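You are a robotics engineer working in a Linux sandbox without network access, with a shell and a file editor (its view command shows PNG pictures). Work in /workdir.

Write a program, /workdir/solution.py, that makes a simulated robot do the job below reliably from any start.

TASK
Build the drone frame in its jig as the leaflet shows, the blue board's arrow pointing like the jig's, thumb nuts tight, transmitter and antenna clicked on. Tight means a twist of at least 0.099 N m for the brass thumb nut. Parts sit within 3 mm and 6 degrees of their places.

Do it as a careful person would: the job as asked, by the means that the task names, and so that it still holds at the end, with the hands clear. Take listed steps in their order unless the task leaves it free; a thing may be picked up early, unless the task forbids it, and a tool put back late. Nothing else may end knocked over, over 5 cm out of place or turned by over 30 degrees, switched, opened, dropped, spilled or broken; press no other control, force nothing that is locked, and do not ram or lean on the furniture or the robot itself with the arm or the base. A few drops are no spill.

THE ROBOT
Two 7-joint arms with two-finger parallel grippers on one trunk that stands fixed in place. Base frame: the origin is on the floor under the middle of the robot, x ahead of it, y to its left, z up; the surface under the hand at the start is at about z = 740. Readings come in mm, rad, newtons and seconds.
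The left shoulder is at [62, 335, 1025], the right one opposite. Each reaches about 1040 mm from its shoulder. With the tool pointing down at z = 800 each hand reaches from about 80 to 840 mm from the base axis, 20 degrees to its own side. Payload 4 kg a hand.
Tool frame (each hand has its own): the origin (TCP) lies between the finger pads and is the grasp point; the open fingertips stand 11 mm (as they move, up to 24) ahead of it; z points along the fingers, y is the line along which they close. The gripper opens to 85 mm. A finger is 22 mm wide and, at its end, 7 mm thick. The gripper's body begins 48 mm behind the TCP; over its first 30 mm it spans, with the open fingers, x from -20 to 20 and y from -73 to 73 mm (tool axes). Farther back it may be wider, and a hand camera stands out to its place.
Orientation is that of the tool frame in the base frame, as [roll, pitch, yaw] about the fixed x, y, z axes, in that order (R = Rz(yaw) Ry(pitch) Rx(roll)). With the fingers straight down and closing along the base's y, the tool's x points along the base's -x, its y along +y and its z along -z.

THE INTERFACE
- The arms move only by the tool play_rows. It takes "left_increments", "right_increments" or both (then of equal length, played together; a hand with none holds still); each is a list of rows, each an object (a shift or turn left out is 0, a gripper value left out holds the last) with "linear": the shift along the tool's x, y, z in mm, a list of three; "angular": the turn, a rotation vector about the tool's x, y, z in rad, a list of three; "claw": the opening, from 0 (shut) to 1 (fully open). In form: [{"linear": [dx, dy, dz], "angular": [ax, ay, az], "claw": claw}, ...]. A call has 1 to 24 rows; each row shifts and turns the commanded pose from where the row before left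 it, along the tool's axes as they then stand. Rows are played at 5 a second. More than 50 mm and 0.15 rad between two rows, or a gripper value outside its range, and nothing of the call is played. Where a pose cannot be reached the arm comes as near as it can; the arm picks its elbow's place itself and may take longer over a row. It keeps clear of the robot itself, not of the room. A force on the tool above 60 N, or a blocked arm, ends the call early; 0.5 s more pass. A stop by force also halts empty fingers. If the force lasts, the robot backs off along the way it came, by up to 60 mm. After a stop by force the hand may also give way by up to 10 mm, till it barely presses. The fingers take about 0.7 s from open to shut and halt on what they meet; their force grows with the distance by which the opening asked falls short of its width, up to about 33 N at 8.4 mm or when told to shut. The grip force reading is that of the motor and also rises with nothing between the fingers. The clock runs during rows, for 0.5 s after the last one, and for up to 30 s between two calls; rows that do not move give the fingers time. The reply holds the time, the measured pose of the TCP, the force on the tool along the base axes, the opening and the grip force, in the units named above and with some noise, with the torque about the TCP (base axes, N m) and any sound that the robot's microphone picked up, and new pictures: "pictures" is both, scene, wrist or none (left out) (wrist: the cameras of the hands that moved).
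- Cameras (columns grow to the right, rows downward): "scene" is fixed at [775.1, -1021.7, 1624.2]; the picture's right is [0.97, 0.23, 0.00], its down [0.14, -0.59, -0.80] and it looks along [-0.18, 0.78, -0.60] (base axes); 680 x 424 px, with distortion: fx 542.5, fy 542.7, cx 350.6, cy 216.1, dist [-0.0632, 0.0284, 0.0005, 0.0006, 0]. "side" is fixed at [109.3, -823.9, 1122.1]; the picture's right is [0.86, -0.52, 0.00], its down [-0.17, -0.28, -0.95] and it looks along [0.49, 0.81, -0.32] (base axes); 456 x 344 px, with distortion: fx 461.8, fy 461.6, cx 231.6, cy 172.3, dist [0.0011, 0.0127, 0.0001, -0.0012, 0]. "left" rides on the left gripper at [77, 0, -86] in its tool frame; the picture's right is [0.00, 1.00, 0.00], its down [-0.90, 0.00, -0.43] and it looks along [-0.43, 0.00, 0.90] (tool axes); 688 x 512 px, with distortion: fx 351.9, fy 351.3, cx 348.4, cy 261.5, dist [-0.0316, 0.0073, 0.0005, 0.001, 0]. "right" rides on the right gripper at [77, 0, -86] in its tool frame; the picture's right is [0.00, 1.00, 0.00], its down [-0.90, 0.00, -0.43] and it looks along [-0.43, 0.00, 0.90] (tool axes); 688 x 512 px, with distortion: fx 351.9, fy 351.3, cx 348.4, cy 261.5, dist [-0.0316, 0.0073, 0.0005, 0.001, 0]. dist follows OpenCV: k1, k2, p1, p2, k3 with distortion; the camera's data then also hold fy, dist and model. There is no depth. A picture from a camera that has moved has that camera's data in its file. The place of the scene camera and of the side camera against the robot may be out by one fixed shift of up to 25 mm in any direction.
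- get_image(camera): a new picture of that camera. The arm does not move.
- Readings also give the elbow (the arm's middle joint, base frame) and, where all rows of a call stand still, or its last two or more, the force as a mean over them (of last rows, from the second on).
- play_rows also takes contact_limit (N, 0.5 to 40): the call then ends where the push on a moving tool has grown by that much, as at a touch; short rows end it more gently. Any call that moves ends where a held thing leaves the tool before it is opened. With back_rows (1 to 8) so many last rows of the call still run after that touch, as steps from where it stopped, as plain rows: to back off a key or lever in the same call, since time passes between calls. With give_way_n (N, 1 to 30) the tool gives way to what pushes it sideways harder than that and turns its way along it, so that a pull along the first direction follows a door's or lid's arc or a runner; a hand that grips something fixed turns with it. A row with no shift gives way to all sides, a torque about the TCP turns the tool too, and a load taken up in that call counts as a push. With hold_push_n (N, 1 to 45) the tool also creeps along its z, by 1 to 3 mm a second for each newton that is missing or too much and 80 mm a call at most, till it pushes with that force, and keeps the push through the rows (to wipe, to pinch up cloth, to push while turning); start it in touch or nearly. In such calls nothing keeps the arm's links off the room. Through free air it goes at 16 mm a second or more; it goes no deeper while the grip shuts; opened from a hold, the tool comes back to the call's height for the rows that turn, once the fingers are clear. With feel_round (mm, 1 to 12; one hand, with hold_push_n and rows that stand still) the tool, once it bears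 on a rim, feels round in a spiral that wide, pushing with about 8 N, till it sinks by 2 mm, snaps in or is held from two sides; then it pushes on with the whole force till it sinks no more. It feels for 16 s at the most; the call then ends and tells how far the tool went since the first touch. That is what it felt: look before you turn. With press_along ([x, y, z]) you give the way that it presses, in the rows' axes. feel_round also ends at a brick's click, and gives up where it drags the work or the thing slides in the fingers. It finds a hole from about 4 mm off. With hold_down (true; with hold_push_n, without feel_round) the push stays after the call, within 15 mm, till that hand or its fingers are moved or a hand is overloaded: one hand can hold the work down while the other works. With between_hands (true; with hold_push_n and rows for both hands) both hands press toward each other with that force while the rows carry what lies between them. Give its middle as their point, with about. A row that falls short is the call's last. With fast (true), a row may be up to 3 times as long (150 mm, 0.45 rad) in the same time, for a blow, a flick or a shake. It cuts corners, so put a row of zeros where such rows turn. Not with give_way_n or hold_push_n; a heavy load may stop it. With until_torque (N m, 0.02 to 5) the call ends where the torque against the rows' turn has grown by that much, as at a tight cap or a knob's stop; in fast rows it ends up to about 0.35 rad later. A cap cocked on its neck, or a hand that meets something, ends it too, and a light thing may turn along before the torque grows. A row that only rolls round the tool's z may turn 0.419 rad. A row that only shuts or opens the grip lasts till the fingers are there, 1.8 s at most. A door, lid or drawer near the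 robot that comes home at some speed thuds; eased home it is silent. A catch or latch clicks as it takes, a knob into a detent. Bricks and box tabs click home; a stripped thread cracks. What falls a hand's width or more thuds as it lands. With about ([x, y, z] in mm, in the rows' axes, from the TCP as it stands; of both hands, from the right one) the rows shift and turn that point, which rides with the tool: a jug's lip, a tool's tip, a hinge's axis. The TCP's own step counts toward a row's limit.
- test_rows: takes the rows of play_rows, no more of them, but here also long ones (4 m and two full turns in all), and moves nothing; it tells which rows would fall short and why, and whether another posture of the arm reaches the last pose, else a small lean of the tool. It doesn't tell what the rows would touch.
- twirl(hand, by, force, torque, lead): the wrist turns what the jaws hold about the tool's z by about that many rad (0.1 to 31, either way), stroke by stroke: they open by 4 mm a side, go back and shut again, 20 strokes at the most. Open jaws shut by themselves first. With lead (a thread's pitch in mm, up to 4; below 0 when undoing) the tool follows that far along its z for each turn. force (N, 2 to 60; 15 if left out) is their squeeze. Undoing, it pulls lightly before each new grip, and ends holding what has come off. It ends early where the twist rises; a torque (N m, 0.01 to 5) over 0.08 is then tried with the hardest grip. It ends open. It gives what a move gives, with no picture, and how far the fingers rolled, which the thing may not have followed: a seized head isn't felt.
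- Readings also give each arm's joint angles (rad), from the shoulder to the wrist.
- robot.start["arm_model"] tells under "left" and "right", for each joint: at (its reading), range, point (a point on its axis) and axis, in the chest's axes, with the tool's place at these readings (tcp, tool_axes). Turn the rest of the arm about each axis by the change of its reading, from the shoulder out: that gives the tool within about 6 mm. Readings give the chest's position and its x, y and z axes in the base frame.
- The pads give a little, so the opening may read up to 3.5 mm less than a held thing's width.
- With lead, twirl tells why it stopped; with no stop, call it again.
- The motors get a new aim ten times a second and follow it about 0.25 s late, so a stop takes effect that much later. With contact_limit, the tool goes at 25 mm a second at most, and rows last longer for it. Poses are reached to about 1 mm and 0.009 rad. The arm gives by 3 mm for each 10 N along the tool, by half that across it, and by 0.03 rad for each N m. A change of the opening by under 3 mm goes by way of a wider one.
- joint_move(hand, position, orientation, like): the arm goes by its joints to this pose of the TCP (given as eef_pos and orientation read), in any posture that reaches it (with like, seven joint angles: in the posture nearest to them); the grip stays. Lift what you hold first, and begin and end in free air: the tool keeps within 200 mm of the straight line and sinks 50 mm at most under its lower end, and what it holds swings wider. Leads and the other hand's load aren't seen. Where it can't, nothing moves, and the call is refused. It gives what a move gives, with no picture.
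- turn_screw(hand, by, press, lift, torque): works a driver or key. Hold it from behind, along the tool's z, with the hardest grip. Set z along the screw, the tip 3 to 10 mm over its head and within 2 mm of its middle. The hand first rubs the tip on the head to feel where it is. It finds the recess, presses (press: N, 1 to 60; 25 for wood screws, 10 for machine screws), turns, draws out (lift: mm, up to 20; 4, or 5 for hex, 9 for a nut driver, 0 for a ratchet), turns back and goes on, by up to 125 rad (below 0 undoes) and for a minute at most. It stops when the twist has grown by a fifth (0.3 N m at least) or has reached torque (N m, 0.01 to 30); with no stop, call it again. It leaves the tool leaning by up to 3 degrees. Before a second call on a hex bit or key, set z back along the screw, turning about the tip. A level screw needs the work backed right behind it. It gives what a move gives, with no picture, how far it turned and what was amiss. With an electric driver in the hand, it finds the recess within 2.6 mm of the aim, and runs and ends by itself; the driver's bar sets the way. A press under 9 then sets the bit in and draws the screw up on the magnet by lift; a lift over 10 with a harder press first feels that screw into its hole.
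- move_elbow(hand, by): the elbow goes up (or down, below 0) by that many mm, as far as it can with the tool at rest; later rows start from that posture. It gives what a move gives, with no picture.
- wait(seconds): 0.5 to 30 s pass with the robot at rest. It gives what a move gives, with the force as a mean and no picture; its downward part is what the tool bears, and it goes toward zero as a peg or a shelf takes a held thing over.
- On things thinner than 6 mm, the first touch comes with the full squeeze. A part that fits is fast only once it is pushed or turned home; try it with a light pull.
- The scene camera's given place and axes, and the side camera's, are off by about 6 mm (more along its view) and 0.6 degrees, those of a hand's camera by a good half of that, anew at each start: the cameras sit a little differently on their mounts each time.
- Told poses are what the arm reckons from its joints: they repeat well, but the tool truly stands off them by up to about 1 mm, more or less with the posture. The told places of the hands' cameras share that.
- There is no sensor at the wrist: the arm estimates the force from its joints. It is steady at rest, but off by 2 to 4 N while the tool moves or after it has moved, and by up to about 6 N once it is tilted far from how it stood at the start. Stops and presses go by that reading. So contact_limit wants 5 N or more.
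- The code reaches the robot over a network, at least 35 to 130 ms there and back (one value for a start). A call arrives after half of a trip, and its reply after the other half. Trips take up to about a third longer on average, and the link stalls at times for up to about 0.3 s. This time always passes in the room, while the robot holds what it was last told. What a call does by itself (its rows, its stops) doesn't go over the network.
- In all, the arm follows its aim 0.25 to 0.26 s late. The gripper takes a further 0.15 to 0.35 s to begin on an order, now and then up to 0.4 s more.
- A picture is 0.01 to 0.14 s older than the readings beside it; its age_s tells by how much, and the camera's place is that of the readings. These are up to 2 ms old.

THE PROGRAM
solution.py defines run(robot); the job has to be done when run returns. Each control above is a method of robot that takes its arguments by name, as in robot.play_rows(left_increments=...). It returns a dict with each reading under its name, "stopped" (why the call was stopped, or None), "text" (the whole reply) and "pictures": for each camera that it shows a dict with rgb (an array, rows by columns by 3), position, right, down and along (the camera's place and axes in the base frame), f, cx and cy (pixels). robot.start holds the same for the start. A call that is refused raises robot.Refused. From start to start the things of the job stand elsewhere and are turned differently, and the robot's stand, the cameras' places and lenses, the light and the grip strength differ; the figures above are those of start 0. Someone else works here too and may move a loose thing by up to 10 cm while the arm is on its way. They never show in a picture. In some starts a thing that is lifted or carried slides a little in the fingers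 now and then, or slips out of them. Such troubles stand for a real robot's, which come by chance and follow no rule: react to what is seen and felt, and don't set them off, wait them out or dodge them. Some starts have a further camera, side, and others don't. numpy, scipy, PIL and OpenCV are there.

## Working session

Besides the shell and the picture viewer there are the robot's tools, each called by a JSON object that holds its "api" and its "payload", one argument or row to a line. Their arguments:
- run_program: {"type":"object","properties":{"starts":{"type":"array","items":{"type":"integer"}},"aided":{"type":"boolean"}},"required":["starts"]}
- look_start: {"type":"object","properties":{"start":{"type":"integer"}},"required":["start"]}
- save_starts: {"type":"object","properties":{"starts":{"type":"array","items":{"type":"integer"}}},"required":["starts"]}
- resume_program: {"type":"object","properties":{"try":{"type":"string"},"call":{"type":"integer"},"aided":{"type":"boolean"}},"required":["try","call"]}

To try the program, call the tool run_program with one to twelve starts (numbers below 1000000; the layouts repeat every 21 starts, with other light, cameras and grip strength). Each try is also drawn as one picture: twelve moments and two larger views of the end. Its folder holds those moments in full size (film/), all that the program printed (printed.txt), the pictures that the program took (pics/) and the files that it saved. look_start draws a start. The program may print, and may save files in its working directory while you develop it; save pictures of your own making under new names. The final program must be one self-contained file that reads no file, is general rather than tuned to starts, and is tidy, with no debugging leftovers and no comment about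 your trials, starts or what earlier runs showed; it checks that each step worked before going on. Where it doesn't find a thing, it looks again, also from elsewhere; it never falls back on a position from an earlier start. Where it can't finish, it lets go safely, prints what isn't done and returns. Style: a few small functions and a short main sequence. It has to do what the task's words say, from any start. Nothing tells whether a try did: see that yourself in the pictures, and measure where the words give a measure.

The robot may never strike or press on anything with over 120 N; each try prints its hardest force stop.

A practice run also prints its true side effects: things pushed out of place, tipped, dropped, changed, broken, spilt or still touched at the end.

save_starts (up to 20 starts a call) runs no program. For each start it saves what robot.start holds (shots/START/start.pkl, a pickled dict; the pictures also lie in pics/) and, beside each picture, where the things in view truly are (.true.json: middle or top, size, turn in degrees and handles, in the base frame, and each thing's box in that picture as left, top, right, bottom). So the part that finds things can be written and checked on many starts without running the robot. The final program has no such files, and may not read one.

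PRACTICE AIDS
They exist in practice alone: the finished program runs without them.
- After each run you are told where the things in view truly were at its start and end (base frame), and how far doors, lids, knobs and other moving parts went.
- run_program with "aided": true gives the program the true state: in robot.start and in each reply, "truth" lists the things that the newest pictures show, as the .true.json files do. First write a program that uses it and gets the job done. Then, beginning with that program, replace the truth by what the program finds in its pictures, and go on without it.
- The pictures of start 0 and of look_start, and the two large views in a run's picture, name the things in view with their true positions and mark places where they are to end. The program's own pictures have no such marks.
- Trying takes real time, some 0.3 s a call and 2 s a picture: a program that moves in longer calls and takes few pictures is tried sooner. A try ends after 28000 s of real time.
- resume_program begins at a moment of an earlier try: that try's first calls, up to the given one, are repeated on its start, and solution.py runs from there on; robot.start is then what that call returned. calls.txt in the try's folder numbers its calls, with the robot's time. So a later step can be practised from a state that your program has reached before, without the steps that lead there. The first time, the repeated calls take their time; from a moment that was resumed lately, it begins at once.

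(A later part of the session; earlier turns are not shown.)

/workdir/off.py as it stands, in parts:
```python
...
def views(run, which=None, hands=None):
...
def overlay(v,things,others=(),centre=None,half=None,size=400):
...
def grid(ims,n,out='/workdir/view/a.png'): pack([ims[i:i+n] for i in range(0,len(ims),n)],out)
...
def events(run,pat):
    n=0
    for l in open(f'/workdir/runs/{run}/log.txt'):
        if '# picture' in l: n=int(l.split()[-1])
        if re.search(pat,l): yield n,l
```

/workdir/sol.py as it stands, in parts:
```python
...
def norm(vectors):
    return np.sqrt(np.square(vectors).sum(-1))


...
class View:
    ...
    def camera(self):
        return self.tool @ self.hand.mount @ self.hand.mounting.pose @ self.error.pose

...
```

View /workdir/view/a.png

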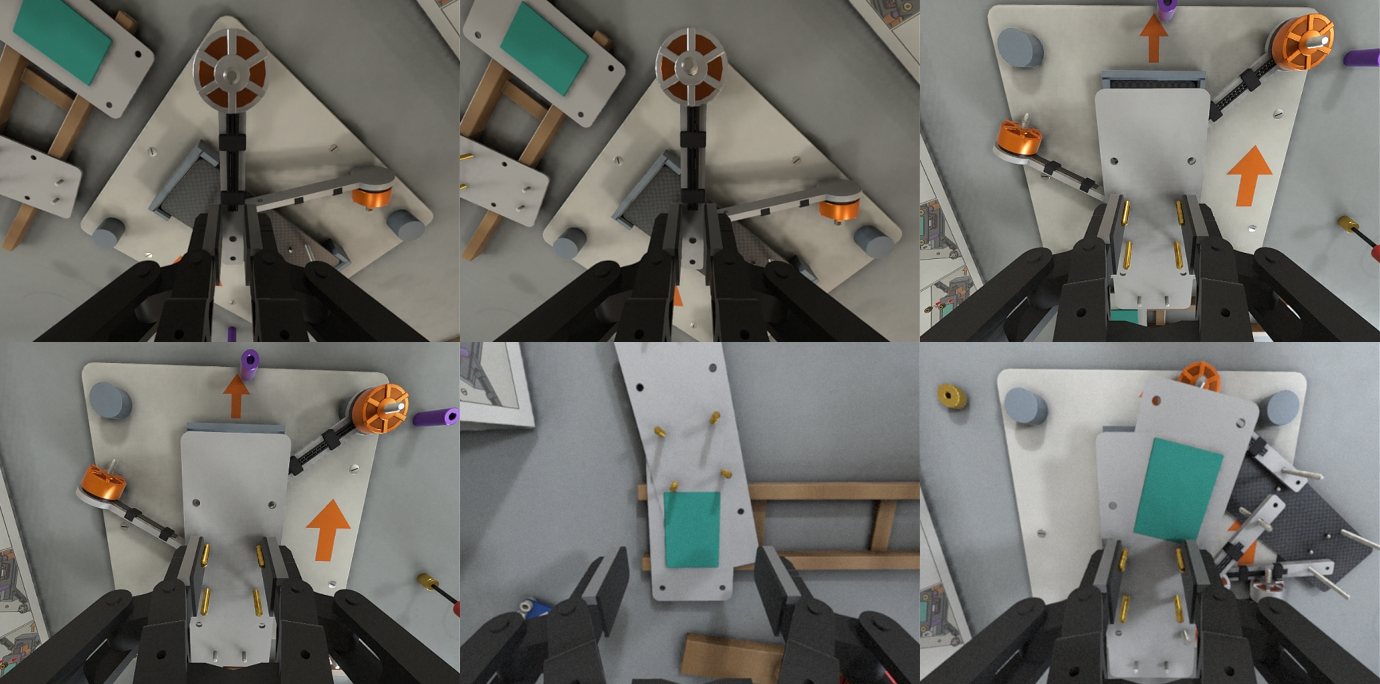

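```bash
cd /workdir && export OMP_NUM_THREADS=1 OPENBLAS_NUM_THREADS=1; Q=1 V=2 W=330 ./lg 017_start111 288 303; V=1 W=150 ./lg 017_start110 559 650 | grep -v "picture\|off\|held"; grep found runs/017_start110/log.txt | grep -o "<[a-z]* plate[^>]*>"; cat > t_ov2.py <<'E'
from off import *
vs=views('017_start110',range(1,10)); c=np.array([716,305,756.])
vs=sorted(vs,key=lambda v:norm(v.camera[:3,3]-c))
n=[n for n,l in events('017_start110','located <top')]; m=[n for n,l in events('017_start110','located <middle')]
ims=[overlay(v,[],centre=c,half=35000/norm(v.camera[:3,3]-c),size=450) for v in vs[:3]+views('017_start110',n[:1]+m[:2])]
grid(ims,3)
E
python t_ov2.py
```

```text
291.0 . r 24 {cl: 8} [551.20 -149.40 796.40 y-94.7 l-3.6,-0.9] e(0.85 -0.81 0.81 -0.01 0.01 0.17) g28.0 F[-0.7, -0.9, 2.2] q[0.8, 0.9, 0.7, 1.6, -0.6, 0.9, -1.5]
291.0 short orange arm -0.87 (-1.09 0.66 0.87 0.07 -0.06 -0.16)
292.5 . r 2 [551.10 -149.30 795.30 y-94.7 l-3.6,-0.9] e(0.75 -0.71 -0.29 -0.01 0.01 0.17) g37.2 F[0.3, 0.0, -1.6] q[0.8, 0.9, 0.7, 1.6, -0.6, 0.9, -1.5]
293.5 . r 2 [551.40 -149.00 841.20 y-94.8 l-3.6,-1.1] e(1.05 -0.41 0.61 -0.02 -0.16 0.06) g37.2 F[1.0, -0.1, -1.5] q[0.8, 0.8, 0.8, 1.5, -0.6, 1.0, -1.6]
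294.2 . r 1 [551.30 -149.00 840.70 y-94.7 l-3.6,-0.9] e(0.37 -0.18 -0.22 -0.01 0.04 0.15) g37.2 F[0.6, 0.4, -1.1] q[0.8, 0.8, 0.8, 1.5, -0.6, 1.0, -1.6]
294.2 # picture 50
294.2 measured <jig [638.60 -50.10 740.70 y-90.0 t0.1,0.1]> (-0.35 -0.12 -0.01 0.00 0.00 -0.52)
294.2 seated orange arm (0.63 0.09 -1.14 -0.24 -0.26 -0.27) 0.56
294.2 STEP 3 silver arm cpu 61
294.2 plan <silver arm [767.60 -293.29 740.58 y92.6 t0.2,-0.4]> -0.00 right [12.00 0.00 25.40 y0.0 l-0.0,-0.0] True 1
296.1 . r move_elbow {'by': 150} [551.40 -149.00 840.90 y-94.7 l-3.6,-0.9] e(0.47 -0.18 -0.02 -0.01 0.04 0.15) g37.2 F[1.1, 0.7, -1.2] q[0.7, 0.7, 0.5, 1.5, -0.3, 1.0, -1.8] {'right hand out of reach, approached as far as the arm can': 'row 1'}
301.4 . r 24 [656.70 -276.50 869.80 y85.0 l0.1,-0.6] e(-0.33 -0.48 -0.20 -0.01 -0.19 0.16) g84.8 F[0.6, 0.7, -0.9] q[-0.1, 0.9, -0.4, 1.2, 0.3, 1.2, 1.2]
302.2 . r 1 [662.10 -281.70 869.70 y92.6 l0.4,-0.4] e(0.48 -0.15 -0.30 0.19 0.05 -0.03) g84.8 F[1.0, -0.2, 0.2] q[-0.1, 0.9, -0.4, 1.1, 0.3, 1.2, 1.3]
302.9 . r 1 [661.60 -281.90 869.30 y92.4 l0.4,-0.5] e(-0.36 -0.25 -0.49 0.06 -0.09 -0.19) g84.8 F[2.0, -0.6, 0.1] q[-0.1, 0.9, -0.4, 1.1, 0.3, 1.2, 1.3]
302.9 # picture 51
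302.9 located <silver arm [767.39 -293.39 740.51 y92.6 t0.0,-0.0]> 0.58 [0.58, 0.61]
302.9 plan <silver arm [767.39 -293.39 740.51 y92.6 t0.0,-0.0]> -1.01 right [12.00 0.00 25.40 y0.0 l-0.0,-0.0] True 1
559.9 seated silver arm (0.59 0.15 0.77 -0.21 -0.28 -0.39) 0.58
559.9 STEP 5 middle plate cpu 86
564.7 located <top plate [716.90 330.23 751.08 y-89.0 t0.0,0.0]> 0.73 [0.73, 0.76]
567.2 . l move_elbow {'by': 150} [611.50 373.40 868.70 y-88.7 l-11.6,-0.2] g85.3 F[1.5, 0.5, 0.6] {'left hand out of reach, approached as far as the a
570.6 located <top plate [716.43 330.17 751.70 y-89.0 t0.0,0.0]> 0.74 [0.71, 0.76]
576.0 . l 6 {cl: 6} [716.60 332.20 772.70 y-88.7 l-11.7,0.1] g67.5 F[1.2, -1.9, 0.7] TOUCH6"}
578.2 grasped [1.33, -0.0, -6.52]
579.2 TROUBLE the top plate slipped out of the fingers
589.2 again []
594.3 located <middle plate [715.40 280.96 753.65 y105.1 t-0.0,-0.0]> 0.40 [0.40, 0.43]
597.3 located <middle plate [715.97 280.78 753.52 y104.8 t-0.1,-0.0]> 0.54 [0.49, 0.51]
602.5 . l 5 {cl: 6} [711.90 295.90 782.50 y104.8 l-0.0,0.0] g45.1 F[1.0, -1.1, 1.4]
604.1 grasped [0.36, -0.0, -0.66]
610.2 DROP <middle plate [657.02 154.69 840.54 y-0.3 t0.0,-0.2]>
610.2 TROUBLE practice drop
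617.4 again [<middle plate [653.24 202.20 744.93 y14.0 t-8.0,-0.5]>]
622.0 located <middle plate [653.30 201.84 745.53 y14.0 t-9.2,-0.9]> 0.46 [0.46, 0.24]
624.9 located <middle plate [653.44 201.76 746.17 y14.0 t-9.5,-1.1]> 0.57 [0.52, 0.26]
629.1 . l 5 {cl: 6} [667.50 210.40 774.70 y14.1 l-9.5,-1.0] g45.1 F[1.4, 0.6, -0.5]
631.3 grasped [-0.41, -0.0, -0.76]
644.2 . l 23 {cl: 8} [638.30 35.30 827.30 y-89.5 l-0.1,0.3] g34.0 F[1.5, -2.1, -0.7] TOUCH13"}
644.2 short middle plate 26.42 (0.19 -0.12 -26.42 -0.10 0.02 -0.16)
<top plate [716.31 330.59 751.23 y-88.8 t-0.1,0.3]>
<middle plate [716.23 281.22 752.82 y104.4 t-1.7,-1.9]>
<bottom plate [498.85 246.60 745.82 y-142.1 t5.9,0.1]>
```

View /workdir/view/a.png

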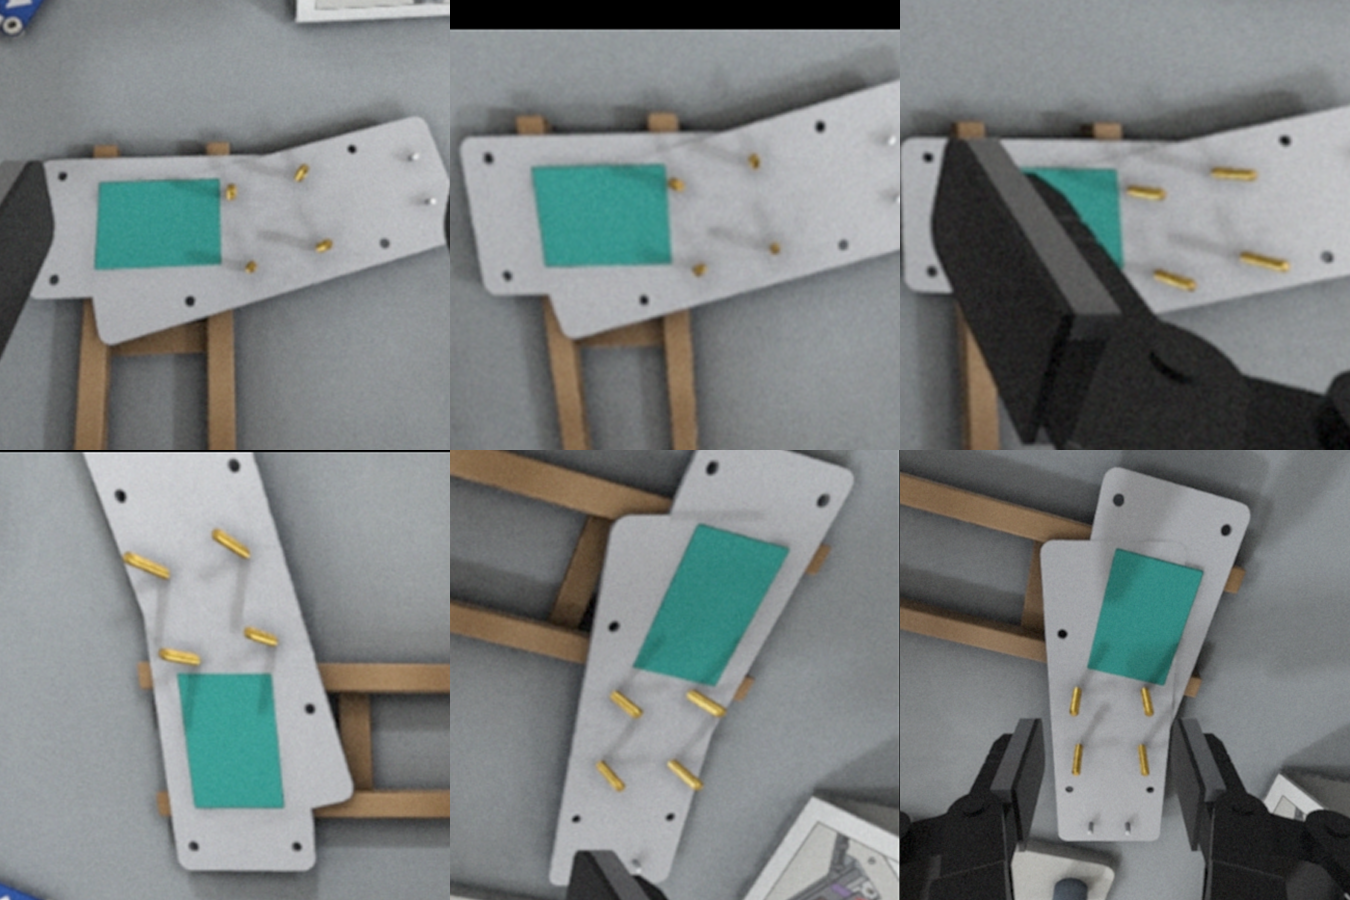

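```bash
cd /workdir && ls && wc -l src/* && cat build.py dev.py p_stress.py
```

```text
at
build.py
cam0.py
crop.py
dev.py
dims.py
dims0.pkl
dims1.pkl
dims2.pkl
dims2.py
dims3.py
dims4.py
e1.py
ed.py
griprect.py
lg
lib0.py
mont.py
off.py
p_click.py
p_resume.py
p_stress.py
p_survey.py
pfit.py
pics
pv
rect.py
rs
runs
sheet.py
shots
sol.py
solution.py
src
src_016
start0
t_bias.py
t_cal.py
t_cal2.py
t_det.py
t_held.py
t_jig.py
t_nut.py
t_ov.py
t_ov2.py
t_pins.py
t_plan.py
t_right.py
t_top.py
t_z.py
truth.py
view
  235 src/a_geometry.py
   85 src/b_parts.py
  187 src/c_vision.py
  163 src/d_finding.py
  173 src/e_hand.py
  133 src/f_bench.py
  154 src/g_planning.py
  219 src/h_handling.py
 1349 total
import sys,glob,re
# build.py [final] [extra files...]
args=sys.argv[1:]; final='final' in args
text=''.join(open(f).read() for f in sorted(glob.glob('/workdir/src/*.py')))
if final:
    text=''.join(l for l in text.splitlines(True) if not l.strip().startswith('trace('))
else:
    text+=open('/workdir/dev.py').read()
    open('/workdir/sol.py','w').write(text)
    text+=''.join(open(f).read() for f in args)
open('/workdir/solution.py','w').write(text)
compile(text,'solution.py','exec'); print(len(text.splitlines()),'lines')


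import pickle as _pk, time as _time, sys as _sys
_LOG = []
_N = [0, 0.0]
def _fmt(a):
    if isinstance(a, Thing):
        return f"<{a.kind} {_fmt(a.pose)}>"
    if isinstance(a, np.ndarray) and a.shape == (4, 4):
        if a[2, 2] < -0.2:
            t = attitude(a); return f"[{t[0]:.2f} {t[1]:.2f} {t[2]:.2f} y{np.degrees(t[3]):.1f} l{np.degrees(t[4]):.1f},{np.degrees(t[5]):.1f}]"
        l = swing(Z, a[:3, 2]); b = turn(-l) @ a
        return f"[{a[0,3]:.2f} {a[1,3]:.2f} {a[2,3]:.2f} y{np.degrees(np.arctan2(b[1,0],b[0,0])):.1f} t{np.degrees(l[0]):.1f},{np.degrees(l[1]):.1f}]"
    if isinstance(a, np.ndarray) and a.shape == (6,):
        return "(" + " ".join(f"{v:.2f}" for v in np.r_[a[:3], np.degrees(a[3:])]) + ")"
    if isinstance(a, np.ndarray):
        return str(np.round(a, 2).tolist())
    if isinstance(a, (float, np.floating)):
        return f"{a:.2f}"
    if isinstance(a, (list, tuple)):
        return "[" + ", ".join(_fmt(v) for v in a) + "]"
    return str(a)
def trace(what, *args):
    if what == "play":
        h, n, o = args; r = h.reply; _N[1] = r["time"]
        extra = {k: v for k, v in r.items() if not k.startswith(("left_", "right_", "chest", "left joints allow", "right joints allow")) and k not in ("text", "time", "pictures", "truth", "stopped")}
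        o = {k: v for k, v in o.items() if k != "press_along"}
        line = f"   . {h.side[0]} {n} {o or ''} {_fmt(h.tool)} e{_fmt(difference(h.tool, h.aim))} g{h.gap} F{h.force.tolist()} q{np.round(h.joints,1).tolist()} {r['stopped'] or ''} {extra or ''}"
    elif what == "picture":
        h, p = args; _N[0] += 1
        with open(f"v{_N[0]:03d}.pkl", "wb") as f:
            q = dict(p); q["rgb"] = cv2.imencode(".png", p["rgb"])[1]
            _pk.dump(dict(picture=q, side=h.side, gap=h.gap, tool=h.tool, mount=h.mount, mounting=h.mounting.pose, grey=getattr(h, 'grey', None)), f)
        line = f"   # picture {_N[0]}"
    elif what == "step":
        b, kind = args; n = len(b.built)
        pack = lambda ts: [(t.kind, t.pose, t.seat) for t in ts]
        _pk.dump(dict(time=_N[1], pic=_N[0], home=b.home, **dict(zip(['origin'], _N[2:])), fixed=pack(b.fixed), built=pack(b.built), loose=pack(b.loose),
                      hands=[{k: getattr(h, k) for k in ("aim", "claw", "fence", "edge", "mount", "grey", "shoulder", "sense", "rest")} | dict(mounting=h.mounting.pose) for h in b.hands]), open(f"state{n:02d}.pkl", "wb"))
        line = f"STEP {n} {kind} cpu {_time.process_time():.0f}"
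    else:
        line = what + " " + " ".join(_fmt(a) for a in args)
    with open("log.txt", "a") as f:
        f.write(f"{_N[1]:7.1f} {line}\n")


def resume_bench(robot, run, n):
    import glob
    d = _pk.load(open(f"/workdir/runs/{run}/state{n:02d}.pkl", "rb")); b = Bench.__new__(Bench); b.hands = []
    for side, s in zip(("left", "right"), d["hands"]):
        h = Hand.__new__(Hand); h.edge = 690 if side == "left" else 440; h.__dict__.update(s); h.robot, h.side, h.held, h.hold, h.heard, h.stuck, h.posture = robot, side, None, None, "", False, np.array([0, .4, 0, 1.4, 0, 1.4, 0])
        h.mounting = Guess(s["mounting"], 1e-4, 1e-6); b.hands.append(h)
        if robot:
            h.note(robot.start if "left_eef_pos" in robot.start else robot.wait(seconds=0.5)); h.aim = h.tool
    def thing(k, p, seat):
        t = Thing(k, p); t.seat = seat; return t
    b.fixed, b.built, b.loose = ([thing(*a) for a in d[k]] for k in ("fixed", "built", "loose"))
    b.jig, b.home, b.views = b.fixed[0], d["home"], []
    _N.append(d.get("origin", run))
    for i in [*range(1, 10), *range(13, 22)]:
        v = _pk.load(open(f"/workdir/runs/{_N[2]}/v{i:03d}.pkl", "rb")); p = v["picture"]; p["rgb"] = cv2.imdecode(p["rgb"], 1)
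        h = b.hands[v["side"] == "right"]; g = getattr(h, "gap", 85), getattr(h, "tool", h.aim); h.gap, h.tool = v["gap"], v.get("tool", camera_pose(p) @ inverse(h.mount)); b.views.append(View(h, p)); h.gap, h.tool = g
    return b


# practice only: lets parts fall on purpose, to try the recovery
_R, _travel, _tighten, _seen = [], Hand.travel, tighten, {}
P_FIRST, P_LATER = 0.65, 0.1
def _travel2(self, goal):
    if not _R:
        _R.append(np.random.default_rng(int(_time.time()) + int(abs(self.tool[0, 3] * 1000))))
    if not self.held:
        return _travel(self, goal)
    n = _seen[_STEP[0]] = _seen.get(_STEP[0], 0) + 1
    if _R[0].random() > (P_FIRST if n == 1 else P_LATER):
        return _travel(self, goal)
    def cut(poses, **o):
        del self.play
        poses = poses + [poses[-1]] * 5
        k = int(_R[0].integers(3, len(poses) - 2)); poses = poses[:k + 3]
        if len(poses) > 24:
            self.play(poses[:-24]); poses = poses[-24:]
        rows = []
        for i, g in enumerate(poses):
            step, self.aim = difference(inverse(self.aim) @ g, pose()), g
            rows.append({"linear": step[:3].round(4).tolist(), "angular": step[3:].round(6).tolist(), "claw": self.claw if i < len(poses) - 3 else min((self.gap + 9) / 85, 1)})
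        self.note(self.robot.play_rows(**{f"{self.side}_increments": rows})); trace("play", self, len(rows), {})
        trace("DROP", self.held)
        self.claw, self.held = rows[-1]["claw"], None
        raise Failed("practice drop")
    self.play = cut
    return _travel(self, goal)
Hand.travel = _travel2
_STEP, _build_in = [0], build_in
def build_in(bench, kind, seat):
    _STEP[0] = len(bench.built)
    return _build_in(bench, kind, seat)
def tighten(hand, seat):
    if _STEP[0] == 15:
        return _tighten(hand, seat)
    hand.held = None
    hand.call("twirl", by=2, lead=LEAD)
```

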